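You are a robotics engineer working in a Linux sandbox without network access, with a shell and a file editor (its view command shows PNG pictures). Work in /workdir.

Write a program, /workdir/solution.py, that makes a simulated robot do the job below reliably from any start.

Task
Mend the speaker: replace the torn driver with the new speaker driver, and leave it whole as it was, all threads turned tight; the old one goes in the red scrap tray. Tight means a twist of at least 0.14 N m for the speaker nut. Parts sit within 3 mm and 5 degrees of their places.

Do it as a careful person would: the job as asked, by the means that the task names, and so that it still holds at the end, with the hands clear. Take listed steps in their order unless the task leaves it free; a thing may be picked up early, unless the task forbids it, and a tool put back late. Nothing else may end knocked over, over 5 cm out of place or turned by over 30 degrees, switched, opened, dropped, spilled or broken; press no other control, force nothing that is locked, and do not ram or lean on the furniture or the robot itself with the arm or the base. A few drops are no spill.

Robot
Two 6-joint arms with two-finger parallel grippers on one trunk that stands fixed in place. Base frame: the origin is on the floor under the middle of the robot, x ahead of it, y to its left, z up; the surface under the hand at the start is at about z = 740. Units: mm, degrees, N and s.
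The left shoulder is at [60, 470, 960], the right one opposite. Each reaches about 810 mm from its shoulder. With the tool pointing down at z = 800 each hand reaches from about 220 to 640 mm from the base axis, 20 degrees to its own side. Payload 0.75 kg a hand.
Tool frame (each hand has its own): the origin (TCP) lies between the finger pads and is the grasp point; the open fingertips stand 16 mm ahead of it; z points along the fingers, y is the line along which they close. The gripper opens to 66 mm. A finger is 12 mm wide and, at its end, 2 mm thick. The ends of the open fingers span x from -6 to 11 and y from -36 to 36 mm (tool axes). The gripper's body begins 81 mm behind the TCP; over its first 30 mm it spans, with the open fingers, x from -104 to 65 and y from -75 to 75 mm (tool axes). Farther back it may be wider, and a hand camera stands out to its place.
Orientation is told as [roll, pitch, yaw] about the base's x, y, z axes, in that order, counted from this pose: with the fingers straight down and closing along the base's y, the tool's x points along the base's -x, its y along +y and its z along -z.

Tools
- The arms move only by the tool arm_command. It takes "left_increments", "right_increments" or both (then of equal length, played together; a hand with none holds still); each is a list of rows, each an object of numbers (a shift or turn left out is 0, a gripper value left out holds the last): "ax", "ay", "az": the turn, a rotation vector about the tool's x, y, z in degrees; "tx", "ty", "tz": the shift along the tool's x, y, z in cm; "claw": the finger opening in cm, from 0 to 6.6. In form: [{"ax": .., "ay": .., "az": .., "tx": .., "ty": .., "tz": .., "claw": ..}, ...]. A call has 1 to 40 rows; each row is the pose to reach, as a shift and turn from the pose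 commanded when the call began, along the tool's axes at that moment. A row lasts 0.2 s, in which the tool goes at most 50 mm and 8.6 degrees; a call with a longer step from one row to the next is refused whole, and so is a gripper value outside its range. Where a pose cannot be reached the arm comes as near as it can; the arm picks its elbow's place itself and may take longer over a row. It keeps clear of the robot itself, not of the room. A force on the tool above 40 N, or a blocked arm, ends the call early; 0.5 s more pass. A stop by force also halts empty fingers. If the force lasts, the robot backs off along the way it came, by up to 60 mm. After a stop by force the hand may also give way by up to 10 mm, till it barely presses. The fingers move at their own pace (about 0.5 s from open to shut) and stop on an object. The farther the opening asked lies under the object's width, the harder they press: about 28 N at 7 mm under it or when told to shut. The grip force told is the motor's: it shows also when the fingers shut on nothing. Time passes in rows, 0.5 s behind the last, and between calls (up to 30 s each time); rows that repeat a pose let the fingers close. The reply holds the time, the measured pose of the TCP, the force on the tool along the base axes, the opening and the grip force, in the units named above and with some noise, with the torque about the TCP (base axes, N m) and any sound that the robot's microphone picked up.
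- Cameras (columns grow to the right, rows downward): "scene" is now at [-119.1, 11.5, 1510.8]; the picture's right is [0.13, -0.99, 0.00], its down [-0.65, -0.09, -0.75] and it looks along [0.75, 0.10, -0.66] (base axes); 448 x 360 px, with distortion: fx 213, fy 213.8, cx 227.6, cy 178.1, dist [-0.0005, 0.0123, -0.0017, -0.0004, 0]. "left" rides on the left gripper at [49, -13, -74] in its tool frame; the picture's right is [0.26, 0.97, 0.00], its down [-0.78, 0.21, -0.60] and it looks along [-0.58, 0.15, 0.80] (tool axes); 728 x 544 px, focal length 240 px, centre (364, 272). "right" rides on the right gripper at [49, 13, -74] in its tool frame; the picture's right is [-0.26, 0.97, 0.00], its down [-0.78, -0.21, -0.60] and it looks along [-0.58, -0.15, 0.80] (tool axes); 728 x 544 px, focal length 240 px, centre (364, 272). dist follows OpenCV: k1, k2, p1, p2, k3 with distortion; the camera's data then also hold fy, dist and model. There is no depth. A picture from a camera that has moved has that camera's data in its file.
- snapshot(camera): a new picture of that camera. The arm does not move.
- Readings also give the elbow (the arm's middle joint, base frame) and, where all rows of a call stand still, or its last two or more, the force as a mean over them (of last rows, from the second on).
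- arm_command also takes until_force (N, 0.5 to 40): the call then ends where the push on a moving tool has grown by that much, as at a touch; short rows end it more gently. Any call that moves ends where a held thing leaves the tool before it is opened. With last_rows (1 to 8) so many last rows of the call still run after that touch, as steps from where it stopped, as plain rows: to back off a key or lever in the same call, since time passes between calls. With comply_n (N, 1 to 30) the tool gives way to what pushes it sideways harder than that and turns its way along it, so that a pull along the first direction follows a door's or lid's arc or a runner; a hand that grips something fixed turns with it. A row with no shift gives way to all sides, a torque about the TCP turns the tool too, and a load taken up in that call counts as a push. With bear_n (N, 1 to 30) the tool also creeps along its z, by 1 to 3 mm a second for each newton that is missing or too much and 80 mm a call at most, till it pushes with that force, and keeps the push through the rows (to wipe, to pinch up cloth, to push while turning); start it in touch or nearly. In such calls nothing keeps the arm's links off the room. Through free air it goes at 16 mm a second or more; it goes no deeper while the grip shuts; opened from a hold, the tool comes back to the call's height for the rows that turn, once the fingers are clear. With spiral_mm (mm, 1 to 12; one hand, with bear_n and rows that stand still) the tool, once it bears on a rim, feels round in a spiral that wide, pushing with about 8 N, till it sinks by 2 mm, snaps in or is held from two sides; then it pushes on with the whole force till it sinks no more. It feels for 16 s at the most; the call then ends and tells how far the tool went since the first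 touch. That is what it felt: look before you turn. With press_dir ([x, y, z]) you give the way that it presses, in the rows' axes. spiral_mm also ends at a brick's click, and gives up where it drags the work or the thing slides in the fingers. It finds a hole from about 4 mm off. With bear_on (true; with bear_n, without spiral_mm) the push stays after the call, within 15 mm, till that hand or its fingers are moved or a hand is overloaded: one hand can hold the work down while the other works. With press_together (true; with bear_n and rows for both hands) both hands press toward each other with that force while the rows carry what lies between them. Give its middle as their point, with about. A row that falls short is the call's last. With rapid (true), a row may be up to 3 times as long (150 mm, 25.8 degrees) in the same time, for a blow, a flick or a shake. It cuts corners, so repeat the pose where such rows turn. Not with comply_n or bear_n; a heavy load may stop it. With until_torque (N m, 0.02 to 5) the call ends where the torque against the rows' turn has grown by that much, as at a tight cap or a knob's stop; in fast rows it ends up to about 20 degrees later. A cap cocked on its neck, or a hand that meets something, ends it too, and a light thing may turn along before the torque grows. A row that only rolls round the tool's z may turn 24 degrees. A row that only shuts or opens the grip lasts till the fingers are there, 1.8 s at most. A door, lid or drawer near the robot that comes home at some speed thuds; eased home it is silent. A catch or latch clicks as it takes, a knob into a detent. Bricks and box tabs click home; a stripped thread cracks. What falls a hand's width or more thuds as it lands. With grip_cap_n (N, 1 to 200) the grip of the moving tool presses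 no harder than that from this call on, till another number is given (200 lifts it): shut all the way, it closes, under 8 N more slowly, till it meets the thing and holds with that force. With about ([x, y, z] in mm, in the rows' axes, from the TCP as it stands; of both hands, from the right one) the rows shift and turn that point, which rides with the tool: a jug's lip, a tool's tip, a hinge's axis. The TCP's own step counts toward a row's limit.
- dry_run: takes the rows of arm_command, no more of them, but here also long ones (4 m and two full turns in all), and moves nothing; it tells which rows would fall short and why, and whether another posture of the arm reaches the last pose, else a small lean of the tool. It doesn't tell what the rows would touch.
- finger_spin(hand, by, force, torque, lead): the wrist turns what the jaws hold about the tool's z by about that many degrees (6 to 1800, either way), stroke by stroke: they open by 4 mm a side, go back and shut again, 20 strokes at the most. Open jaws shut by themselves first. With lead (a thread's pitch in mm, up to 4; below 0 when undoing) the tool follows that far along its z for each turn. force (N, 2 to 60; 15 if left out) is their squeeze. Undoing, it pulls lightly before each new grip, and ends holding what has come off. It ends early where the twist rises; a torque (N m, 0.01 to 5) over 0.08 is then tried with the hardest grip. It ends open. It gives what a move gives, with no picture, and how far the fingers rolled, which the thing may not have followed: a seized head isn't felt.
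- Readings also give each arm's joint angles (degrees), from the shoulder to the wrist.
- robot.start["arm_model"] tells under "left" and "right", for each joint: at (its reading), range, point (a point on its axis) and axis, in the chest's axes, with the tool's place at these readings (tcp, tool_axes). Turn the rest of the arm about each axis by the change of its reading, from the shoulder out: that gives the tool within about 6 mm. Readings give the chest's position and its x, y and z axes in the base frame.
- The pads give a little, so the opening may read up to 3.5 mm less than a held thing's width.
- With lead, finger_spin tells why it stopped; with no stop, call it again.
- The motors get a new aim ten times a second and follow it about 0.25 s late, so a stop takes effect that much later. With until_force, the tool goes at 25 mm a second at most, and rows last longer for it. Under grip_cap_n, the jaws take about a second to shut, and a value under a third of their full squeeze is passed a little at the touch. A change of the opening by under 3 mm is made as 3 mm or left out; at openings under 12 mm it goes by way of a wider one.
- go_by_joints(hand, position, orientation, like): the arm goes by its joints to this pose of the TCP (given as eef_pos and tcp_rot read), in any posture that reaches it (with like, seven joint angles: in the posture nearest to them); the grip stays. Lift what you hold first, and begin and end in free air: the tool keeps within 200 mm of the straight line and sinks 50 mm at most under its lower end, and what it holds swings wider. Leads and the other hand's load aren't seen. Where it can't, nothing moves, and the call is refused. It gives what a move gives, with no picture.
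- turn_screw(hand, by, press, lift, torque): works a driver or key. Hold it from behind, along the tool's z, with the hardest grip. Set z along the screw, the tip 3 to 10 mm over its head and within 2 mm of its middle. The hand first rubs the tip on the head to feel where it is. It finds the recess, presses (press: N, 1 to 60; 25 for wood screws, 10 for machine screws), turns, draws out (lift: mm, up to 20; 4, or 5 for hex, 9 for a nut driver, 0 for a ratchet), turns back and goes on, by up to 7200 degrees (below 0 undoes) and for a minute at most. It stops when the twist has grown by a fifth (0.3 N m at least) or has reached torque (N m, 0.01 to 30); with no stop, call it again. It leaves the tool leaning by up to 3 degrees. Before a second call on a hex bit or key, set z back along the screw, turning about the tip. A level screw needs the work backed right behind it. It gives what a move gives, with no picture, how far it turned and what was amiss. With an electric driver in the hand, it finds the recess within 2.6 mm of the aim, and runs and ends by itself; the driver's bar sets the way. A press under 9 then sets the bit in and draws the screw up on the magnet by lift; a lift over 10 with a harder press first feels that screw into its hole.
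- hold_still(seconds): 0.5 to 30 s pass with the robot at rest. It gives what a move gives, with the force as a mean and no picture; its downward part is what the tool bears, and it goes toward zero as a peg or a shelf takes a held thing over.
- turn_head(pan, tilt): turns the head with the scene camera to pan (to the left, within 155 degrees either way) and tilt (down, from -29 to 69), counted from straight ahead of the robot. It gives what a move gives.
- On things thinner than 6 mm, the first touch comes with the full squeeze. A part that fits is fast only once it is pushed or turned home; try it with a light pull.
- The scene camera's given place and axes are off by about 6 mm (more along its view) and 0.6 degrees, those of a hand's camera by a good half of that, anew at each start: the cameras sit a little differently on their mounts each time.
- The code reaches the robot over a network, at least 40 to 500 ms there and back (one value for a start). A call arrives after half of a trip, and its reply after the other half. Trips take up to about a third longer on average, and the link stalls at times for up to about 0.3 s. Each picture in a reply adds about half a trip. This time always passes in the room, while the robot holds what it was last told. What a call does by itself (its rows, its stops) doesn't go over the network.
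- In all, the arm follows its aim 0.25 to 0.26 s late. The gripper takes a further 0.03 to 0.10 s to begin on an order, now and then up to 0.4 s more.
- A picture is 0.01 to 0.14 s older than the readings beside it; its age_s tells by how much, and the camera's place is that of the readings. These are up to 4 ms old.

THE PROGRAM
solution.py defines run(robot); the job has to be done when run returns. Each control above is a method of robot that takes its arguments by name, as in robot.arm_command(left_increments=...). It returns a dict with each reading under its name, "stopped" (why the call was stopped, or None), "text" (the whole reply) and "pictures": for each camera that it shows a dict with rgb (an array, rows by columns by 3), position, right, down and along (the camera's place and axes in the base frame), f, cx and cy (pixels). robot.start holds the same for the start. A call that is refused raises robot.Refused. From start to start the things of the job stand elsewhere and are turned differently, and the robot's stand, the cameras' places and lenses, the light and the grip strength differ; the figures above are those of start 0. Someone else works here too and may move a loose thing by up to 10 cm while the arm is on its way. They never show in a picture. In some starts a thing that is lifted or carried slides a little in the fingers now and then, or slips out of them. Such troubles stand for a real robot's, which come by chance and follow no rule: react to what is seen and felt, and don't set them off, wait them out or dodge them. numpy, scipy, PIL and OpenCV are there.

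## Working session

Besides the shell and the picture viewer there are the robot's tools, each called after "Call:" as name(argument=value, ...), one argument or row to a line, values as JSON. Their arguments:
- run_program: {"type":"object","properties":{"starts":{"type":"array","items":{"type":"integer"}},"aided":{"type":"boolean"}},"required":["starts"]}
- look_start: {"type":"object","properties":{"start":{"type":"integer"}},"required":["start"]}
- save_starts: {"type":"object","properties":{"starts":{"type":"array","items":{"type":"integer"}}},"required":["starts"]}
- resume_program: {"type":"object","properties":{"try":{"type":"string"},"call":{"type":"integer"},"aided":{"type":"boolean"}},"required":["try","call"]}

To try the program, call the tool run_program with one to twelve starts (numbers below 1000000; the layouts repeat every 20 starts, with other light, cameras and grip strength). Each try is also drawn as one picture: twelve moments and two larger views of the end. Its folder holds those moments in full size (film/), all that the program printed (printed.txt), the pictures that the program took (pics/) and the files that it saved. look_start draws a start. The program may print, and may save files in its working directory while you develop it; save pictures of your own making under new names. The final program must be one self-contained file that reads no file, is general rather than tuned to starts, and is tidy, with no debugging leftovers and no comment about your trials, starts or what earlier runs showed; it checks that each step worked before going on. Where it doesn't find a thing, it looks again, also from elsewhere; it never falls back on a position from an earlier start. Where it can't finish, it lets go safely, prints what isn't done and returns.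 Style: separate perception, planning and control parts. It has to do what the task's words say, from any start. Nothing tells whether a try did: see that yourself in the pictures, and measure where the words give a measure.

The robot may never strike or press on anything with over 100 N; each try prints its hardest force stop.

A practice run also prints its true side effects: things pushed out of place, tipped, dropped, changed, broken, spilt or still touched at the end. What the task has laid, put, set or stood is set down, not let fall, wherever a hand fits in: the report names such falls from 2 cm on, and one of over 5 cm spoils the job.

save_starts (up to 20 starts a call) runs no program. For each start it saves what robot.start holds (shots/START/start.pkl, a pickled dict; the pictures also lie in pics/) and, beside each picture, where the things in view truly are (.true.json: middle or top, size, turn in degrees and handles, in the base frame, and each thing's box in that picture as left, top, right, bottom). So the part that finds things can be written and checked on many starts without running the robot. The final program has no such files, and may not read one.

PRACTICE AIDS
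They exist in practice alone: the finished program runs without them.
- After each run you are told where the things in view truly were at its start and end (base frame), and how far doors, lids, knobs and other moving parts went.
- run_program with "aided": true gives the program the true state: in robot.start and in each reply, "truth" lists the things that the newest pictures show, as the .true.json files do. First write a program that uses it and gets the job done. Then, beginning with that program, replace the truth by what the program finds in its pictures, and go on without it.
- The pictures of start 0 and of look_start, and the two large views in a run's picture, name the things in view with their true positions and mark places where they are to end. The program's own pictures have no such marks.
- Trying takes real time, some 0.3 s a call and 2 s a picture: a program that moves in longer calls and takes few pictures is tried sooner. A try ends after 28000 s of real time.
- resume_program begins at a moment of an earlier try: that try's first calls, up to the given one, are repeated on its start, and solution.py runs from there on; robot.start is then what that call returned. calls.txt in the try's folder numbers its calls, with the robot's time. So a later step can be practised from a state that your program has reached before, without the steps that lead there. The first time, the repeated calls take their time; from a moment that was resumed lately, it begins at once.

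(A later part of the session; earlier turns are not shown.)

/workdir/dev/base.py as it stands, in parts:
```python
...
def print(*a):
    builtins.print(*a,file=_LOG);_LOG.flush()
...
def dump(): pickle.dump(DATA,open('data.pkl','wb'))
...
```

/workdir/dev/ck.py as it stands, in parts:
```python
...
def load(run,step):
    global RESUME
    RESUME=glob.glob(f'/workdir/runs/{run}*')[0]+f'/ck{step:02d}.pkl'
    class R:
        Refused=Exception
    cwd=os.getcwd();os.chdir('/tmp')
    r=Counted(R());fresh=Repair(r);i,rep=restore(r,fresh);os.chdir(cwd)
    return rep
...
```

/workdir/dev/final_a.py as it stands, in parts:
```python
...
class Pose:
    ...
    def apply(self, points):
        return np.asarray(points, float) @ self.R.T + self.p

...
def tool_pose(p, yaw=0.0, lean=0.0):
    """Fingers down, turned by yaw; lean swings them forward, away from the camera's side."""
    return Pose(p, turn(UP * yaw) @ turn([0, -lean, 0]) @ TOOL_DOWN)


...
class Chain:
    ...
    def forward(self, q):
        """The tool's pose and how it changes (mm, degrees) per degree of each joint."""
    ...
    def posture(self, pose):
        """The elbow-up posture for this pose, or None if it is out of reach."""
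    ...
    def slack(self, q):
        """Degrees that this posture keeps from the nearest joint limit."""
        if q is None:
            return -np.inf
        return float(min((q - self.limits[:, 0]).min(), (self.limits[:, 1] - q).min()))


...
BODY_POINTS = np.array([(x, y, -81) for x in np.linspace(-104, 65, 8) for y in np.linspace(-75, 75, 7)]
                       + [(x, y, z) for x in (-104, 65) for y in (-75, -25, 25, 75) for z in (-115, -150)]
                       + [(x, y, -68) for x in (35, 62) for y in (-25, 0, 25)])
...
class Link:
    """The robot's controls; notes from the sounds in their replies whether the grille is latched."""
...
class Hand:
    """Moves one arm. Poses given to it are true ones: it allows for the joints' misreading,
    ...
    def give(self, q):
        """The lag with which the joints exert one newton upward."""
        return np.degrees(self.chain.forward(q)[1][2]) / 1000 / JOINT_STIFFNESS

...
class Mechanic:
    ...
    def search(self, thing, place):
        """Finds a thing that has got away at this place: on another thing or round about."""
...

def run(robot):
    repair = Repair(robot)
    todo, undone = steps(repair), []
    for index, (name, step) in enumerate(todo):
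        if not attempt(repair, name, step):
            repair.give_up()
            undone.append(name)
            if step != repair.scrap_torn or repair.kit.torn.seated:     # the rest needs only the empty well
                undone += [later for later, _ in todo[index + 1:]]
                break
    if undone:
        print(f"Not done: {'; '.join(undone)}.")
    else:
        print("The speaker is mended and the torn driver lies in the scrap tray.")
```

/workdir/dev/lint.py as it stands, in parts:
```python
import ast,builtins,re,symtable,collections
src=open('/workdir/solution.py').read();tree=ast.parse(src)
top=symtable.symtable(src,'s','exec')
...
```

View /workdir/pics/a.png

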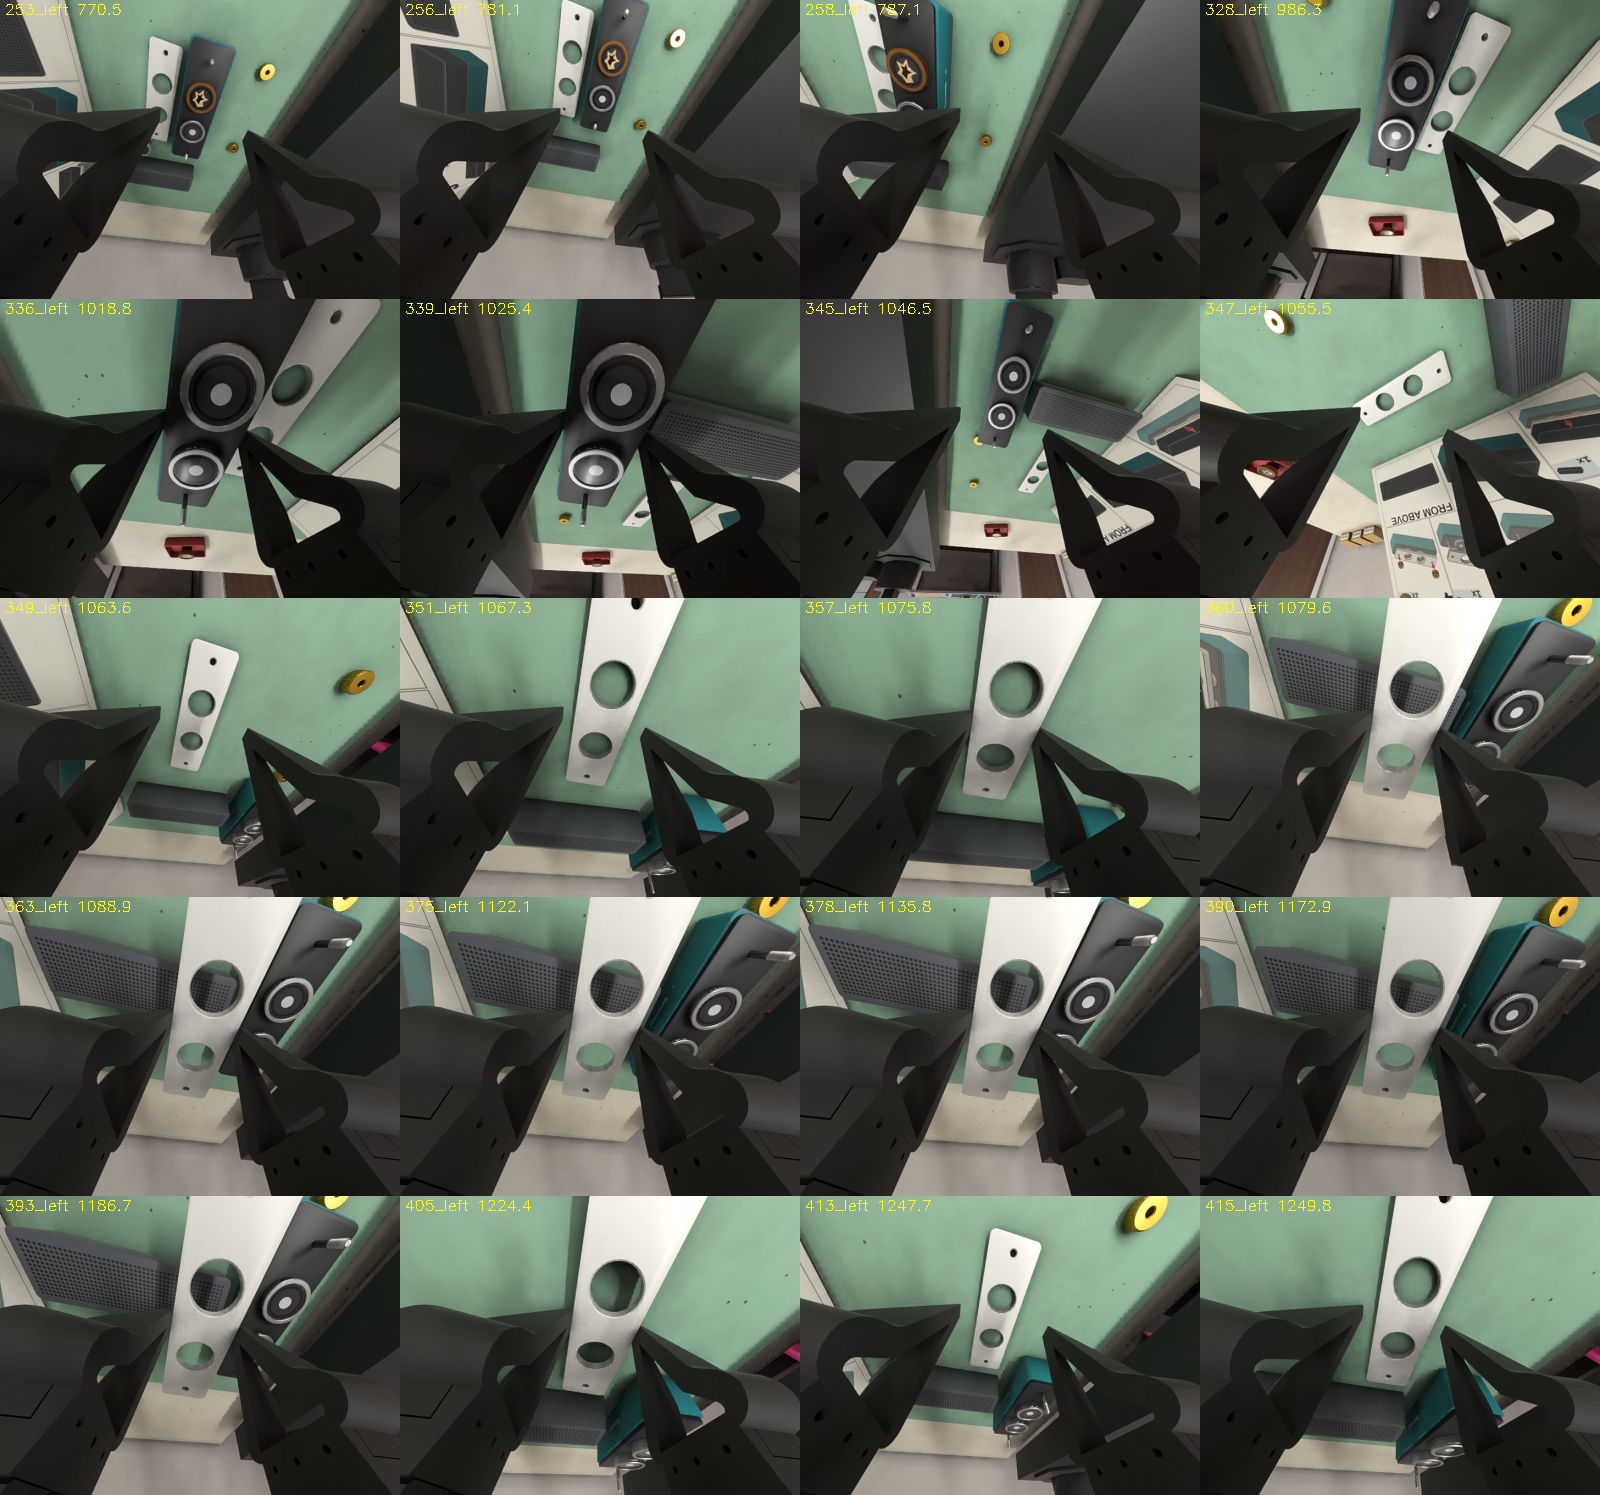

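```bash
cd /workdir; cat b.sh; cat dev/hdrop.py; cat dev/drops.txt; cat dev/ck.py; ls dev; sed -n 1,216p src/10_geometry.py | grep -n "def \|^class "; cat src/26_survey.py
```

```text
# b.sh [run dir] [step] [stop] [hook file]
cd /workdir
cat src/10_geometry.py src/05_debug.py src/[2-5]*.py > solution.py
if [ -n "$1" ] && [ "$1" != "-" ]; then f=$(ls -d runs/$1*| head -1)/ck$(printf %02d $2).pkl; sed -i "s#^RESUME=None#RESUME='/workdir/$f'#" solution.py; echo $f; grep "==== STEP $2 " $(dirname $f)/log.txt; fi
if [ -n "$3" ]; then sed -i "s#^STOP=99#STOP=$3#" solution.py; fi
if [ -n "$4" ]; then sed -i "s#^HOOK=None#HOOK='/workdir/dev/$4.py'#" solution.py; fi
python3 -m py_compile solution.py
# forced drops: DROPS = [(thing name, base name, x, y, yaw, height)], in the base's frame
exec(open('/workdir/dev/drops.txt').read())
WATCH[1:]=['speaker grille','driver clamp']
for k,(name,base,x,y,yaw,z) in enumerate(DROPS):
    part=getattr(kit,name) if name!='nut' else kit.nuts[0];b=getattr(kit,base);h=repair.left
    WATCH[1:]=['speaker grille',TNAME.get(part.name,part.name)] if part is not kit.grille else ['speaker grille']
    note(f"==== DROP {k} {name} {base} {x} {y} {yaw} call {calls()}")
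    t=not attempt(repair,"hook",lambda: repair.fetch(h,part,kit.speaker.pose@part.seat,True),6)
    if t: note("==== FETCH FAILED",t);break
    tg=Pose.level(b.pose.p,wrap(b.pose.yaw-90,180)+90)@Pose.level((x,y,z),yaw)
    try:
        repair.travel(h,tg@h.hold.inverse());h.grip(OPEN)
    except Slipped: pass
    h.held=None;h.lift=0;h.grip(OPEN)
    state=[Slipped(part,tg)]
    def step():
        if state: raise state.pop()
        if not part.seated: repair.hand_on(part,h,kit.speaker.pose.apply([200,-60,0])[:2])
    t=not attempt(repair,"hook",step,8)
    note("==== RESULT",k,t)
    if t: break
DROPS=[('plate','speaker',20,-38,-5,95),('plate','speaker',60,-35,-25,95),('plate','grille',-20,38,0,90),('plate','speaker',100,0,-5,95),('plate','speaker',10,40,5,95)]
exec(open('/workdir/dev/env.py').read())
_note=note
os.chdir('/tmp');exec(compile(open('/workdir/src/05_debug.py').read(),'dbg','exec'));os.chdir('/workdir')
note=_note
def load(run,step):
    global RESUME
    RESUME=glob.glob(f'/workdir/runs/{run}*')[0]+f'/ck{step:02d}.pkl'
    class R:
        Refused=Exception
    cwd=os.getcwd();os.chdir('/tmp')
    r=Counted(R());fresh=Repair(r);i,rep=restore(r,fresh);os.chdir(cwd)
    return rep
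def P(p): return None if p is None else (tuple(int(v) for v in p.p[:2]),round(p.yaw))
def plot(rep,extra=(),sc=0.6):
    b=rep.bench;b.board=np.uint8(b.inset>0);im=np.dstack([b.board*60+b.free*100,b.board*60+b.free*160,b.board*60+b.taken*120]).astype(np.uint8)
    im=cv2.resize(im,None,fx=5,fy=5,interpolation=cv2.INTER_NEAREST)
    for t,p in list(rep.kit.footprints())+list(extra):
        c=p.apply(np.array([[1,1,0],[1,-1,0],[-1,-1,0],[-1,1,0]])*[*t.half,0])[:,:2]-b.cells[0,0,:2]
        cv2.polylines(im,[c[:,::-1].astype(np.int32)],True,(255,255,255),2)
    return cv2.resize(im[::-1,::-1],None,fx=sc,fy=sc,interpolation=cv2.INTER_AREA)
base.py
cal.py
cal13.pkl
cal19.pkl
cal2.py
cal4.pkl
calb13.pkl
calb19.pkl
calb4.pkl
ck.py
col.py
dims.py
drift.py
drops.txt
e1.py
e2.py
e3.py
e4.py
e5.py
e6.py
e7.py
e8.py
ef.py
env.py
final_a.py
fing.pkl
fing.py
h93.py
hack.py
hcurve.py
hdrop.py
hedge.py
lib.py
lifts.py
lint.py
mont.py
n1.py
n2.py
off.py
p31.py
p32.py
p33.py
p34.py
p35.py
p36.py
p37.py
phase.py
plancheck.py
plancheck2.py
plancheck3.py
reach.py
sees.py
show.py
slips.py
state12.pkl
sub.py
swingcheck.py
tip.py
wr.py
23:class Trouble(Exception):
27:class Slipped(Trouble):
30:    def __init__(self, thing, place):
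35:class Strayed(Trouble):
38:    def __init__(self, thing):
43:class Hemmed(Trouble):
46:    def __init__(self, thing):
51:def unit(v):
56:def turn(vector):
61:def turn_vector(matrix):
65:def wrap(angle, period=360.0):
69:class Pose:
72:    def __init__(self, p=(0, 0, 0), R=None):
77:    def level(p, yaw=0.0):
81:    def yaw(self):
85:    def tilt(self):
88:    def __matmul__(self, other):
91:    def inverse(self):
94:    def apply(self, points):
97:    def local(self, points):
100:    def shifted(self, by):
103:    def raised(self, by):
106:    def spun(self, by):
109:    def moved(self, step):
113:    def step_to(self, other):
117:def tool_pose(p, yaw=0.0, lean=0.0):
122:class Solid:
125:    def __init__(self, corners, margin=0.0):
129:    def box(half_x, half_y, bottom, top, margin=0.0):
134:    def drum(radius, bottom, top, margin=0.0):
139:    def gaps(self, pose, points):
143:    def hides(self, pose, eye, points):
154:class Chain:
159:    def __init__(self, start, side):
170:    def forward(self, q):
181:    def pose(self, q):
184:    def solve(self, pose, seed):
196:    def wrist(self, pose):
200:    def posture(self, pose):
212:    def slack(self, q):


# =============================================================================
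# Perception: keeping track of the things and of the arms' misreading
# =============================================================================

MISREADING = np.array([1.5, 1.5, 2.0, 3.0, 3.0, 2.5])    # of each joint, in degrees
DRIFT = np.array([0.012, 0.015, 0.015, 0.02, 0.02, 0.015])  # its change over a degree of travel
LEVEL = [0, 1, 5]                                        # the steps open to a thing that stands
FIT_ERROR = np.array([0.25, 0.25, 0.6, 0.4, 0.4, 0.1])   # of a match, at the thing's top
SIZE_ERROR = 0.0025                                      # of the angle, in radians, that a thing spans


class Survey:
    """A Kalman filter over each joint's misreading and each standing thing's x, y and yaw.

    Things stand level on known heights, so each look at one also tells how the arm is misread.
    """

    def __init__(self, hands, things):
        self.hands, self.things = hands, things
        self.slots = {hand: 6 * k + np.arange(6) for k, hand in enumerate(hands)}
        self.slots.update({thing: 6 * len(hands) + 3 * k + np.arange(3) for k, thing in enumerate(things)})
        self.doubt = np.diag(np.r_[np.tile(MISREADING ** 2, len(hands)), np.zeros(3 * len(things))])
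        self.postures = {hand: hand.q.copy() for hand in hands}

    def follow(self, hand):
        """Allows for the misreading having changed with the posture."""
        travel = np.abs(hand.q - self.postures[hand])
        travel[1:5] += 0.5 * travel[1:].max()
        slot = self.slots[hand]
        self.doubt[slot, slot] += DRIFT ** 2 * travel
        self.postures[hand] = hand.q.copy()

    def distrust(self, hand):
        """Allows for the misreading being other than was thought."""
        slot = self.slots[hand]
        self.doubt[slot, slot] += 0.3 * MISREADING ** 2

    def carried(self, hand, point):
        """The step that each degree of misreading gives to a point that rides with the hand."""
        tool, jacobian = hand.chain.forward(hand.q + hand.offset)
        jacobian[:3] += np.radians(np.cross(jacobian[3:].T, point - tool.p).T)
        slopes = np.zeros((6, len(self.doubt)))
        slopes[:, self.slots[hand]] = jacobian
        return slopes

    def apparent(self, hand, thing):
        """How each unknown moves the thing as the hand's camera sees it."""
        slopes = -self.carried(hand, thing.pose.p)
        slopes[LEVEL, self.slots[thing]] = 1.0
        return slopes

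    def spread(self, hand, thing):
        """The covariance of the step from where the camera should see the thing to where it does."""
        slopes, errors = self.apparent(hand, thing), np.diag(FIT_ERROR)
        errors[:3, 3:] = np.radians(np.cross(errors[3:, 3:], -0.8 * thing.height * UP).T)
        sight = thing.pose.p - hand.pose.apply(nominal_mount(hand.side).p)
        depth = np.r_[sight * np.linalg.norm(sight) * SIZE_ERROR / thing.half.max(), 0, 0, 0]
        return slopes @ self.doubt @ slopes.T + errors @ errors.T + np.outer(depth, depth)

    def place(self, thing, pose, error, hand=None):
        """Starts a thing afresh at a pose, which may have been told by a hand."""
        thing.pose = Pose.level(pose.p, pose.yaw)
        change = np.eye(len(self.doubt))
        change[self.slots[thing]] = self.carried(hand, pose.p)[LEVEL] if hand else 0.0
        self.doubt = change @ self.doubt @ change.T
        self.loosen(thing, error)

    def face(self, thing, yaw):
        """Of a long thing's two like ends, counts as its front the one that points nearer to yaw."""
        thing.pose = Pose.level(thing.pose.p, yaw + wrap(thing.pose.yaw - yaw, 180.0))

    def loosen(self, thing, error):
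        """Allows for the thing having shifted by about error mm, and turned to match."""
        slot = self.slots[thing]
        self.doubt[slot, slot] += np.square([error, error, 0.0 if thing.round else min(0.7 * error, 20.0)])

    def swing(self, thing, pivot, angle):
        """Allows for the thing having turned by about this angle round a point."""
        step = angle * np.r_[np.radians(np.cross(UP, thing.pose.p - pivot))[:2], 1.0]
        self.doubt[np.ix_(self.slots[thing], self.slots[thing])] += np.outer(step, step)

    def learn(self, hand, thing, match):
        """Takes in a match from the picture that this hand has just taken."""
        seen = hand.pose.inverse() @ match.pose
        total = np.zeros(len(self.doubt))
        for _ in range(3):
            slopes = self.apparent(hand, thing)
            step = thing.pose.step_to(hand.pose @ seen) + slopes @ total
            gain = self.doubt @ slopes.T @ np.linalg.inv(np.eye(6) + match.weight @ self.spread(hand, thing))
            change = gain @ (match.weight @ step + match.pull) - total
            self.shift(change)
            total += change
        self.doubt -= gain @ match.weight @ slopes @ self.doubt
        self.doubt = (self.doubt + self.doubt.T) / 2

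    def shift(self, change):
        for hand in self.hands:
            hand.offset = hand.offset + change[self.slots[hand]]
        for thing in self.things:
            if thing.pose is not None:
                x, y, yaw = change[self.slots[thing]]
                thing.pose = thing.pose.moved(np.array([x, y, 0, 0, 0, yaw]))
```

```bash
cd /workdir; cat src/20_camera.py; sed -n '100,216p' src/10_geometry.py; cat runs/045_start208/pics/290_left.json
```

```text
# =============================================================================
# Perception: cameras
# =============================================================================

MIRROR = np.array([1.0, -1.0, 1.0])

# Edges of the +y finger in the tool's frame, y counted from half the opening:
# the two ends, a point in the material beside the edge, and the number of samples.
FINGER_EDGES = [
    ((-3.24, 0.64, 9.11), (-21.98, 5.81, -43.19), (3.4, 1.7, -2.9), 16),
    ((6.03, 0.02, 15.89), (0.87, -0.05, 15.76), (3.4, 1.7, -2.9), 4),
    ((8.57, 2.65, 16.30), (18.02, 21.73, -29.45), (3.4, 1.7, -2.9), 16),
    ((14.51, 7.67, -55.75), (1.51, 7.38, -55.85), (1.3, 6.9, -61.9), 6),
    ((9.95, 6.36, -40.62), (7.48, 4.26, -25.70), (21.7, 19.6, -39.0), 8),
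    ((15.13, 7.25, -48.15), (10.06, 6.58, -42.74), (21.7, 19.6, -39.0), 4),
    ((-18.02, 7.67, -65.13), (-18.11, 7.61, -59.15), (1.3, 6.9, -61.9), 4),
]
FINGER_PARTS = [
    [(-1, 0, 16), (8.5, 0, 16), (-1, 2.6, 16), (8.5, 2.6, 16), (-23, 6, -45), (15, 6, -45),
     (19, 23, -31), (-23, 27, -45)],
    [(19, 20, -29), (29, 30, -42), (29, 30, -56), (22, 8, -48), (22, 8, -70), (-23, 6, -43),
     (-23, 6, -80), (-23, 60, -80), (27, 60, -70), (27, 60, -45)],
]


def sample(image, pixels):
    pixels = np.asarray(pixels, np.float32)
    return cv2.remap(image, pixels[..., 0], pixels[..., 1], cv2.INTER_LINEAR, borderMode=cv2.BORDER_REPLICATE)


def peaks(profiles, places):
    """Where each row of profiles is highest, between its samples, and how high."""
    best = np.clip(profiles.argmax(axis=1), 1, len(places) - 2)
    before, top, after = (profiles[np.arange(len(best)), best + k] for k in (-1, 0, 1))
    part = np.clip(0.5 * (before - after) / np.minimum(before - 2 * top + after, -1e-9), -1, 1)
    return places[best] + part * (places[1] - places[0]), top


class Lens:
    """A pinhole camera; its frame has x to the right, y down and z along the view."""

    def __init__(self, picture):
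        self.f, self.centre = float(picture["f"]), np.array([picture["cx"], picture["cy"]], float)
        self.size = np.array(picture["rgb"].shape[1::-1])

    def project(self, camera, points):
        seen = camera.local(points)
        return seen[..., :2] / np.maximum(seen[..., 2:], 1.0) * self.f + self.centre

    def rays(self, camera, pixels):
        flat = (np.asarray(pixels, float) - self.centre) / self.f
        return np.concatenate([flat, np.ones_like(flat[..., :1])], axis=-1) @ camera.R.T

    def inside(self, pixels, margin=4):
        return ((pixels > margin) & (pixels < self.size - 1 - margin)).all(axis=-1)


def told_pose(picture):
    """The camera's pose as the robot tells it with a picture."""
    u, _, v = np.linalg.svd(np.c_[picture["right"], picture["down"], picture["along"]])
    return Pose(picture["position"], u @ v)


def nominal_mount(side):
    """A hand camera's place in the tool's frame, as designed."""
    sign = -1 if side == "left" else 1
    along = unit([-0.577, -0.153 * sign, 0.8025])
    down = unit(np.cross(along, [-0.256 * sign, 0.9666, 0]))
    return Pose([48.7, 12.9 * sign, -73.8], np.c_[np.cross(down, along), down, along])


def finger_samples(opening):
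    """Points on both fingers' edges, the edges' directions and points in the material."""
    rows = [np.r_[np.add(a, share * np.subtract(b, a)), unit(np.subtract(b, a)), solid]
            for a, b, solid, count in FINGER_EDGES for share in np.linspace(0, 1, count)]
    rows = np.array(rows).reshape(-1, 3, 3) + np.array([[0, 1, 0], [0, 0, 0], [0, 1, 0]]) * opening / 2
    return np.vstack([rows, rows * MIRROR]).transpose(1, 0, 2)


def finger_solids(opening):
    return [Solid((np.array(part) + [0, opening / 2, 0]) * flip, 1.0)
            for part in FINGER_PARTS for flip in (1, MIRROR)]


def fit_mount(side, picture, opening):
    """Finds a hand camera's true place from the fingers in its picture; also the share of edges found."""
    lens, nominal = Lens(picture), nominal_mount(side)
    image = cv2.GaussianBlur(picture["rgb"].max(axis=2).astype(np.float32), (0, 0), 0.7)
    points, directions, solid = finger_samples(opening)
    spread = np.array([5, 5, 5, 0.5, 0.5, 0.5])
    change = np.zeros(6)
    for reach in (40, 25, 14, 8, 4):
        mount = nominal.moved(change)
        pixels = lens.project(mount, points)
        normals = unit(lens.project(mount, points + 0.01 * directions) - pixels)[:, ::-1] * [-1, 1]
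        normals *= np.sign(((pixels - lens.project(mount, solid)) * normals).sum(axis=1))[:, None]
        places = np.arange(-reach - 2, reach + 2.01, 0.5)
        profiles = sample(image, pixels[:, None] + places[:, None] * normals[:, None])
        shifts, steps = peaks((profiles[:, 4:] - profiles[:, :-4]) * (profiles[:, :-4] < 110), places[2:-2])
        found = (steps > 14) & lens.inside(pixels)
        targets = pixels + shifts[:, None] * normals

        def misses(x):
            gaps = ((lens.project(nominal.moved(x), points) - targets) * normals).sum(axis=1)
            return np.r_[gaps[found], 0.5 * x / spread]

        change = least_squares(misses, change, loss="cauchy", f_scale=max(reach / 4, 0.5)).x
    return nominal.moved(change), float((np.abs(misses(change)[:-6]) < 1.0).sum() / len(points))
    def shifted(self, by):
        return Pose(self.p + by, self.R)

    def raised(self, by):
        return self.shifted(UP * by)

    def spun(self, by):
        return Pose(self.p, turn(UP * by) @ self.R)

    def moved(self, step):
        """Shifted by step[:3] and turned about its own origin by step[3:], in the outer axes."""
        return Pose(self.p + step[:3], turn(step[3:]) @ self.R)

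    def step_to(self, other):
        return np.r_[other.p - self.p, turn_vector(other.R @ self.R.T)]


def tool_pose(p, yaw=0.0, lean=0.0):
    """Fingers down, turned by yaw; lean swings them forward, away from the camera's side."""
    return Pose(p, turn(UP * yaw) @ turn([0, -lean, 0]) @ TOOL_DOWN)


class Solid:
    """A convex body, used to tell what it hides from a camera and what comes near it."""

    def __init__(self, corners, margin=0.0):
        self.planes = ConvexHull(np.asarray(corners, float)).equations - [0, 0, 0, margin]

    @staticmethod
    def box(half_x, half_y, bottom, top, margin=0.0):
        return Solid([(x, y, z) for x in (-half_x, half_x) for y in (-half_y, half_y)
                      for z in (bottom, top)], margin)

    @staticmethod
    def drum(radius, bottom, top, margin=0.0):
        angles = np.radians(np.arange(0, 360, 30))
        return Solid([(radius * np.cos(a), radius * np.sin(a), z) for a in angles
                      for z in (bottom, top)], margin)

    def gaps(self, pose, points):
        """About how far these points lie outside the body."""
        return (pose.local(points) @ self.planes[:, :3].T + self.planes[:, 3]).max(axis=-1)

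    def hides(self, pose, eye, points):
        eye, points = pose.local(eye), pose.local(points)
        start = self.planes[:, :3] @ eye + self.planes[:, 3]
        rate = (points - eye) @ self.planes[:, :3].T
        rate[np.abs(rate) < 1e-9] = 1e-9
        crossing = -start / rate
        enter = np.where(rate < 0, crossing, 0.0).max(axis=1)
        leave = np.where(rate > 0, crossing, 1.0).min(axis=1)
        return np.maximum(enter, 0.0) < np.minimum(leave, 1.0)


class Chain:
    """Kinematics of one arm, from the model that the robot tells."""

    JOINTS = [0, 1, 3, 4, 5, 6]

    def __init__(self, start, side):
        model = start["arm_model"][side]
        chest = Pose(start["chest position"], np.array(start["chest axes"], float).T)
        self.rest = np.array(model["at"], float)[self.JOINTS]
        self.limits = np.array(model["range"], float)[self.JOINTS]
        self.points = chest.apply(np.array(model["point"])[self.JOINTS])
        self.axes = unit(np.array(model["axis"])[self.JOINTS] @ chest.R.T)
        u, _, v = np.linalg.svd(chest.R @ np.array(model["tool_axes"]).T)
        self.tool = Pose(chest.apply(model["tcp"]), u @ v)
        self.shoulder = self.points[1]

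    def forward(self, q):
        """The tool's pose and how it changes (mm, degrees) per degree of each joint."""
        R, p = np.eye(3), np.zeros(3)
        points, axes = np.zeros((6, 3)), np.zeros((6, 3))
        for i in range(6):
            points[i], axes[i] = R @ self.points[i] + p, R @ self.axes[i]
            R = R @ turn(self.axes[i] * (q[i] - self.rest[i]))
            p = points[i] - R @ self.points[i]
        tool = Pose(p, R) @ self.tool
        return tool, np.vstack([np.radians(np.cross(axes, tool.p - points).T), axes.T])

    def pose(self, q):
        return self.forward(q)[0]

    def solve(self, pose, seed):
        """Joint angles near the seed for this pose, or None if there are none."""
        q = np.array(seed, float)
        for _ in range(40):
            tool, jacobian = self.forward(q)
            error = tool.step_to(pose)
            if np.abs(error).max() < 2e-3:
                return q
            step = np.linalg.solve(jacobian.T @ jacobian + 1e-4 * np.eye(6), jacobian.T @ error)
            q += step * min(1.0, 20.0 / np.abs(step).max())
        return None

    def wrist(self, pose):
        """The way from the shoulder to the wrist with the tool in this pose."""
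        return pose.p - pose.R[:, 2] * np.linalg.norm(self.tool.p - self.points[4]) - self.shoulder

    def posture(self, pose):
        """The elbow-up posture for this pose, or None if it is out of reach."""
        wrist = self.wrist(pose)
        heading = np.degrees(np.arctan2(wrist[1], wrist[0])) * np.sign(self.axes[0, 2])
        seed = np.array([heading, 20.0, 85.0, 0.0, 70.0, 0.0])
        twist = turn_vector(self.pose(seed).R.T @ pose.R)[2]
        seed[5] = twist * np.sign(self.axes[5] @ self.tool.R[:, 2])
        q = self.solve(pose, seed)
        if q is not None:
            q[[3, 5]] = wrap(q[[3, 5]])
        return q

    def slack(self, q):
        """Degrees that this posture keeps from the nearest joint limit."""
        if q is None:
            return -np.inf
        return float(min((q - self.limits[:, 0]).min(), (self.limits[:, 1] - q).min()))
{"position": [262.3, 187.4, 1036.1], "right": [0.595, 0.8032, -0.0283], "down": [0.6705, -0.4766, 0.5686], "along": [0.4432, -0.3573, -0.8221], "f": 240.3, "cx": 364.0, "cy": 272.0, "age_s": 0.028}
```

```bash
cd /workdir; cat dev/env.py; mkdir -p dev/probe; cat > dev/probe/trunk_tail.py <<'EOF'

def run(robot):
    link = Link(robot)
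    for side in ("left", "right"):
        hand = Hand(link, side)
        for y in ((0, 100, 250, 380) if side == "left" else (-150, 50)):
            for x in (230, 200, 180, 160):
                out = []
                for spin in range(0, 360, 45):
                    goal = tool_pose((x, y, 768), spin)
                    q = hand.chain.posture(goal)
                    if hand.chain.slack(q) < 3:
                        out.append(f"{spin}:-")
                        continue
                    rows = hand.rows([q])
                    try:
                        text = robot.dry_run(**{side + "_increments": rows})["text"]
                    except robot.Refused as e:
                        text = "REF " + str(e)
                    minx = goal.apply(BODY_POINTS)[:, 0].min()
                    out.append(f"{spin}(minx {minx:.0f}):{text[:200]}")
                print(side, x, y, *out, sep="\n    ")
EOF
python3 - <<'EOF'
s=open('/workdir/dev/final_a.py').read()
s=s[:s.index('def run(robot):')]+open('/workdir/dev/probe/trunk_tail.py').read()
open('/workdir/solution.py','w').write(s)
EOF
cat > /tmp/comp.py <<'EOF'
exec(open('/workdir/dev/ck.py').read())
rep=load('039_start143',10)
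h=rep.left
for p in [(355,95),(355,25),(355,165),(261,270),(300,200),(330,250),(400,300),(300,300),(450,300),(280,95)]:
    q=h.chain.posture(tool_pose((*p,830),90))
    J=h.chain.forward(q)[1]
    print(p, round(np.linalg.norm(np.array(p)-h.chain.shoulder[:2])), (J[:3]@h.give(q)).round(2), q.round())
EOF
python3 /tmp/comp.py
```

```text
import glob,os,pickle,json,sys,time
os.chdir('/tmp')
for _f in sorted(glob.glob('/workdir/src/[1-9]*.py')): exec(compile(open(_f).read(),_f,'exec'))
os.chdir('/workdir')
def note(*a): print(*a)
np.set_printoptions(precision=2,suppress=True,linewidth=220)
def start(i): return pickle.load(open(f'/workdir/shots/{i}/start.pkl','rb'))
def truths(i):
    d={}
    for c in ['scene','left','right']:
        for t in json.load(open(f'/workdir/shots/{i}/pics/000_{c}.true.json'))['things']: d[t['name']]=t
    return d
def dots(im,uv,col,r=1):
    for q in np.asarray(uv).reshape(-1,2):
        if np.abs(q).max()<3000: cv2.circle(im,(int(q[0]*8),int(q[1]*8)),int(8*r),col,-1,cv2.LINE_AA,3)
def grid(ims,cols,out,sc=1.0):
    ims=[cv2.resize(i,None,fx=sc,fy=sc,interpolation=cv2.INTER_AREA if sc<1 else cv2.INTER_CUBIC) if sc!=1 else i for i in ims]
    while len(ims)%cols: ims.append(ims[0]*0)
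    cv2.imwrite(out,np.vstack([np.hstack(ims[i:i+cols]) for i in range(0,len(ims),cols)]))
def mkview(d,offset=None,chain=None):
    tool=chain.pose(d['q']+(d['offset'] if offset is None else offset));m=Pose(*d['mount'])
    b=board_colour(d['pic']['rgb'])
    v=View(d['pic'],tool@m,b,[(s,m.inverse()) for s in finger_solids(d['w'])]);v.tool=tool;return v
def draw(v,outline,m,im=None,screens=(),sc=1):
    if im is None:
        im=np.clip(v.rgb[:,:,::-1],0,255).astype(np.uint8).copy()
        if sc!=1: im=cv2.resize(im,None,fx=sc,fy=sc,interpolation=cv2.INTER_CUBIC)
    P,n,s,f=edge_shifts(v,outline,m.pose,2.5,screens)
    if len(P):
        uv=(v.project(P)+.5)*sc-.5;ok=f&(np.abs(s)<1);dots(im,uv[ok],(0,255,0),1);dots(im,uv[f&~ok],(0,200,255),1);dots(im,uv[~f],(0,0,255),1)
    return im
(355, 95) 477 [ 0.5  -0.64  1.52] [ 52.  34.  86.   0.  61. 142.]
(355, 25) 534 [ 0.45 -0.68  1.87] [ 56.  44.  66.   0.  70. 146.]
(355, 165) 424 [ 0.54 -0.56  1.23] [ 46.  25. 101.   0.  54. 136.]
(261, 270) 284 [ 0.46 -0.46  0.62] [ 45.   5. 134.   0.  42. 135.]
(300, 200) 361 [ 0.49 -0.55  0.93] [ 48.  16. 116.   0.  48. 138.]
(330, 250) 348 [ 0.56 -0.45  0.87] [ 39.  14. 119.   0.  46. 129.]
(400, 300) 380 [ 0.67 -0.33  1.01] [ 27.  19. 112.   0.  49. 116.]
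(300, 300) 294 [ 0.54 -0.38  0.66] [ 35.   6. 131.   0.  42. 125.]
(450, 300) 425 [ 0.72 -0.31  1.23] [ 24.  25. 101.   0.  54. 113.]
(280, 95) 435 [ 0.4  -0.68  1.28] [ 60.  27.  98.   0.  55. 150.]
```

Call:
run_program(
  starts=[0],
  aided=true,
)

```text
start 0: the program ran to its end; ended at 58 s after 190 calls; force stops 0; side effects: none; picture: runs/046_start0/film.png
truly, at the start (base frame, mm): speaker body middle [518.0, 199.0, 789.0], turned -121.0 degrees; speaker driver middle [446.0, -21.0, 763.0], turned 27.0 degrees; speaker grille middle [518.0, 199.0, 817.0], turned -121.0 degrees; red scrap tray top [558.0, -215.0, 744.0], turned -94.0 degrees; work board middle [541.0, 184.0, 745.0], turned -94.0 degrees; speaker leaflet middle [714.0, 173.0, 883.0], turned -94.0 degrees; scrap tray middle [558.0, -215.0, 750.0], turned -94.0 degrees
truly, at the end (base frame, mm): speaker body middle [518.0, 199.0, 789.0], turned -121.0 degrees; speaker driver middle [446.0, -21.0, 763.0], turned 27.0 degrees; speaker grille middle [518.0, 199.0, 817.0], turned -121.0 degrees; red scrap tray top [558.0, -215.0, 744.0], turned -94.0 degrees; work board middle [541.0, 184.0, 745.0], turned -94.0 degrees; speaker leaflet middle [714.0, 173.0, 883.0], turned -94.0 degrees; scrap tray middle [558.0, -215.0, 750.0], turned -94.0 degrees
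uld meet the robot's body; short by 73.0 mm and 20.0 degrees; no clear posture reaches the last pose from here)
    135(minx 53):right hand would fall short: row 1 (row 1: the arm would meet the robot's body; short by 71.0 mm and 30.0 degrees; no clear posture reaches the last pose from here)
    180(minx 76):right hand would fall short: row 1 (row 1: the arm would meet the robot's body; short by 57.0 mm and 32.0 degrees; no clear posture reaches the last pose from here)
    225(minx 53):right hand would fall short: row 1 (row 1: joint 6 at its end (1 is at the shoulder); short by 74.0 mm and 31.0 degrees; no clear posture reaches the last pose from here)
    270(minx 105):right hand would fall short: row 1 (row 1: the arm would meet the robot's body; short by 73.0 mm and 20.0 degrees; no clear posture reaches the last pose from here)
    315(minx 81):right hand would fall short: row 1 (row 1: the arm would meet the robot's body; short by 63.0 mm and 8.0 degrees; no clear posture reaches the last pose from here)
right
    160
    50
    0(minx 95):right hand would fall short: row 1 (row 1: the arm would meet the robot's body; short by 53.0 mm and 0.0 degrees; no clear posture reaches the last pose from here)
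    45(minx 61):right hand would fall short: row 1 (row 1: the arm would meet the robot's body; short by 82.0 mm and 11.0 degrees; no clear posture reaches the last pose from here)
    90(minx 85):right hand would fall short: row 1 (row 1: the arm would meet the robot's body; short by 92.0 mm and 24.0 degrees; no clear posture reaches the last pose from here)
    135(minx 33):right hand would fall short: row 1 (row 1: the arm would meet the robot's body; short by 91.0 mm and 37.0 degrees; no clear posture reaches the last pose from here)
    180(minx 56):right hand would fall short: row 1 (row 1: the arm would meet the robot's body; short by 81.0 mm and 44.0 degrees; no clear posture reaches the last pose from here)
    225(minx 33):right hand would fall short: row 1 (row 1: the arm would meet the robot's body; short by 91.0 mm and 37.0 degrees; no clear posture reaches the last pose from here)
    270(minx 85):right hand would fall short: row 1 (row 1: the arm would meet the robot's body; short by 92.0 mm and 25.0 degrees; no clear posture reaches the last pose from here)
    315(minx 61):right hand would fall short: row 1 (row 1: the arm would meet the robot's body; short by 82.0 mm and 11.0 degrees; no clear posture reaches the last pose from here)
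```

```bash
cd /workdir; cp dev/final_a.py solution.py; python3 - <<'EOF'
import re
t=open('/workdir/runs/046_start0/printed.txt').read()
for blk in re.split(r'\n(?=left\n|right\n)',t):
    L=[l.strip() for l in blk.split('\n') if l.strip()]
    out=[]
    for l in L[3:]:
        s=l.split('(')[0].split(':')[0]
        if l.endswith(':-'): out.append(f'{s}:-');continue
        m=re.search(r'short by ([\d.]+) mm and ([\d.]+)',l)
        why='B' if "robot's body" in l else 'J' if 'joint' in l else 'R' if m else ''
        mx=re.search(r'minx (-?\d+)',l).group(1)
        out.append(f"{s}[{mx}]:"+(f"{why}{float(m.group(1)):.0f}/{float(m.group(2)):.0f}" if m else 'ok'))
    print(*L[:3],' '.join(out))
EOF
grep -m3 -v "fall short" runs/046_start0/printed.txt | head; sed -n 4,6p runs/046_start0/printed.txt
```

```text
left 230 0 0[165]:ok 45[131]:B10/1 90[155]:B9/2 135[103]:J77/23 180[126]:ok 225[103]:B13/4 270[155]:B9/2 315[131]:B10/1
left 200 0 0[135]:ok 45[101]:B51/5 90[125]:B62/12 135[73]:J88/25 180[96]:ok 225[73]:B62/17 270[125]:B63/12 315[101]:B51/5
left 180 0 0[115]:B36/0 45[81]:B74/7 90[105]:B87/16 135[53]:J95/26 180[76]:B63/23 225[53]:B85/24 270[105]:B87/16 315[81]:B74/6
left 160 0 0[95]:B59/0 45[61]:B97/9 90[85]:B109/20 135[33]:B108/29 180[56]:B93/34 225[33]:B108/29 270[85]:B109/20 315[61]:B97/8
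left 230 100 0[165]:ok 45[131]:B8/1 90[155]:B8/2 135[103]:J55/19 180[126]:ok 225[103]:B11/4 270[155]:B8/2 315[131]:B9/1
left 200 100 0[135]:ok 45[101]:B44/5 90[125]:B55/12 135[73]:J65/22 180[96]:ok 225[73]:B54/17 270[125]:B55/12 315[101]:B44/5
left 180 100 0[115]:B32/0 45[81]:B66/7 90[105]:B76/16 135[53]:B74/24 180[76]:B56/23 225[53]:B74/24 270[105]:B77/16 315[81]:B66/7
left 160 100 0[95]:B51/0 45[61]:B85/9 90[85]:B96/20 135[33]:B95/29 180[56]:B83/35 225[33]:B95/29 270[85]:B96/20 315[61]:B85/9
left 230 250 0[165]:ok 45[131]:B7/1 90[155]:B6/2 135:- 180[126]:ok 225[103]:B10/4 270[155]:B6/2 315[131]:B7/1
left 200 250 0[135]:ok 45[101]:B38/5 90[125]:B47/12 135[73]:B47/18 180[96]:ok 225[73]:B47/17 270[125]:B48/12 315[101]:B38/5
left 180 250 0[115]:B28/0 45[81]:B57/7 90[105]:B67/16 135[53]:B65/24 180[76]:B49/24 225[53]:B65/24 270[105]:B67/16 315[81]:B57/7
left 160 250 0[95]:B45/0 45[61]:B76/9 90[85]:B85/20 135[33]:B84/30 180[56]:B72/35 225[33]:B83/29 270[85]:B85/20 315[61]:B76/9
left 230 380 0[165]:ok 45[131]:B7/1 90[155]:B6/2 135[103]:B17/7 180[126]:B11/6 225[103]:B9/4 270[155]:B6/2 315[131]:B7/1
left 200 380 0[135]:ok 45[101]:B39/5 90[125]:B48/12 135[73]:B47/18 180[96]:B21/11 225[73]:B47/17 270[125]:B48/12 315[101]:B39/5
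left 180 380 0[115]:B30/0 45[81]:B57/7 90[105]:B66/16 135[53]:B65/24 180[76]:B48/24 225[53]:B65/24 270[105]:B66/16 315[81]:B57/7
left 160 380 0[95]:B45/0 45[61]:B75/9 90[85]:B84/20 135:- 180[56]:B72/35 225[33]:B83/30 270[85]:B84/20 315[61]:B75/9
right 230 -150 0[165]:ok 45[131]:B15/2 90[155]:B17/5 135[103]:B17/8 180[126]:ok 225[103]:J42/19 270[155]:B16/5 315[131]:B15/2
right 200 -150 0[135]:B8/0 45[101]:B45/6 90[125]:B56/16 135[73]:B54/23 180[96]:B26/15 225[73]:J52/23 270[125]:B55/16 315[101]:B45/6
right 180 -150 0[115]:B30/0 45[81]:B64/8 90[105]:B75/20 135[53]:B73/30 180[76]:B61/34 225[53]:B73/30 270[105]:B75/20 315[81]:B64/8
right 160 -150 0[95]:B55/0 45[61]:B84/11 90[85]:B94/25 135[33]:B92/38 180[56]:B84/45 225[33]:B92/38 270[85]:B93/25 315[61]:B84/11
right 230 50 0[165]:ok 45[131]:B12/2 90[155]:B15/4 135[103]:B15/7 180[126]:ok 225[103]:J61/28 270[155]:B14/4 315[131]:B12/2
right 200 50 0[135]:B8/0 45[101]:B42/6 90[125]:B53/15 135[73]:B51/22 180[96]:B20/12 225[73]:J69/30 270[125]:B53/15 315[101]:B43/6
right 180 50 0[115]:B29/0 45[81]:B62/8 90[105]:B73/20 135[53]:B71/30 180[76]:B57/32 225[53]:J74/31 270[105]:B73/20 315[81]:B63/8
right 160 50 0[95]:B53/0 45[61]:B82/11 90[85]:B92/24 135[33]:B91/37 180[56]:B81/44 225[33]:B91/37 270[85]:B92/25 315[61]:B82/11
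left
    230
    0
    0(minx 165):every row is in reach
    45(minx 131):left hand would fall short: row 1 (row 1: the arm would meet the robot's body; short by 10.0 mm and 1.0 degrees; no clear posture reaches the last pose from here; it does with the tool turned by [-11.
    90(minx 155):left hand would fall short: row 1 (row 1: the arm would meet the robot's body; short by 9.0 mm and 2.0 degrees; no clear posture reaches the last pose from here; it does with the tool turned by [-11.0
```

```bash
cd /workdir; cat > dev/probe/trunk_tail.py <<'EOF'

def run(robot):
    import pickle
    link = Link(robot)
    rng = np.random.default_rng(1)
    hands = [Hand(link, side) for side in ("left", "right")]
    out = []
    while len(out) < 700:
        hand = hands[int(rng.random() < 0.25)]
        s = 1 if hand.side == "left" else -1
        goal = tool_pose((rng.uniform(150, 280), s * rng.uniform(-50, 380), rng.choice([768, 768, 800, 850, 920])),
                         rng.uniform(0, 360), rng.choice([0, 0, 15, 25, 33, 45, -20]))
        q = hand.chain.posture(goal)
        if hand.chain.slack(q) < 8 or abs(q[5]) > 140 or q[4] < 15:
            continue
        m = goal.apply([(x, y, z) for x in (-30, 30) for y in (-67, 67) for z in (-81, -150)])[:, 0].min()
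        if not 130 < m < 215:
            continue
        try:
            text = robot.dry_run(**{hand.side + "_increments": hand.rows([q])})["text"]
        except robot.Refused as e:
            continue
        out.append((hand.side, goal.p, goal.R, text))
    pickle.dump(out, open("trunk.pkl", "wb"))
EOF
python3 - <<'EOF'
s=open('/workdir/dev/final_a.py').read()
s=s[:s.index('def run(robot):')]+open('/workdir/dev/probe/trunk_tail.py').read()
open('/workdir/solution.py','w').write(s)
EOF
```

```text
(no output)
```

Call:
run_program(
  starts=[0],
  aided=true,
)

```text
start 0: the program ran to its end; ended at 214 s after 700 calls; force stops 0; side effects: none; picture: runs/047_start0/film.png
truly, at the start (base frame, mm): speaker body middle [518.0, 199.0, 789.0], turned -121.0 degrees; speaker driver middle [446.0, -21.0, 763.0], turned 27.0 degrees; speaker grille middle [518.0, 199.0, 817.0], turned -121.0 degrees; red scrap tray top [558.0, -215.0, 744.0], turned -94.0 degrees; work board middle [541.0, 184.0, 745.0], turned -94.0 degrees; speaker leaflet middle [714.0, 173.0, 883.0], turned -94.0 degrees; scrap tray middle [558.0, -215.0, 750.0], turned -94.0 degrees
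truly, at the end (base frame, mm): speaker body middle [518.0, 199.0, 789.0], turned -121.0 degrees; speaker driver middle [446.0, -21.0, 763.0], turned 27.0 degrees; speaker grille middle [518.0, 199.0, 817.0], turned -121.0 degrees; red scrap tray top [558.0, -215.0, 744.0], turned -94.0 degrees; work board middle [541.0, 184.0, 745.0], turned -94.0 degrees; speaker leaflet middle [714.0, 173.0, 883.0], turned -94.0 degrees; scrap tray middle [558.0, -215.0, 750.0], turned -94.0 degrees
```

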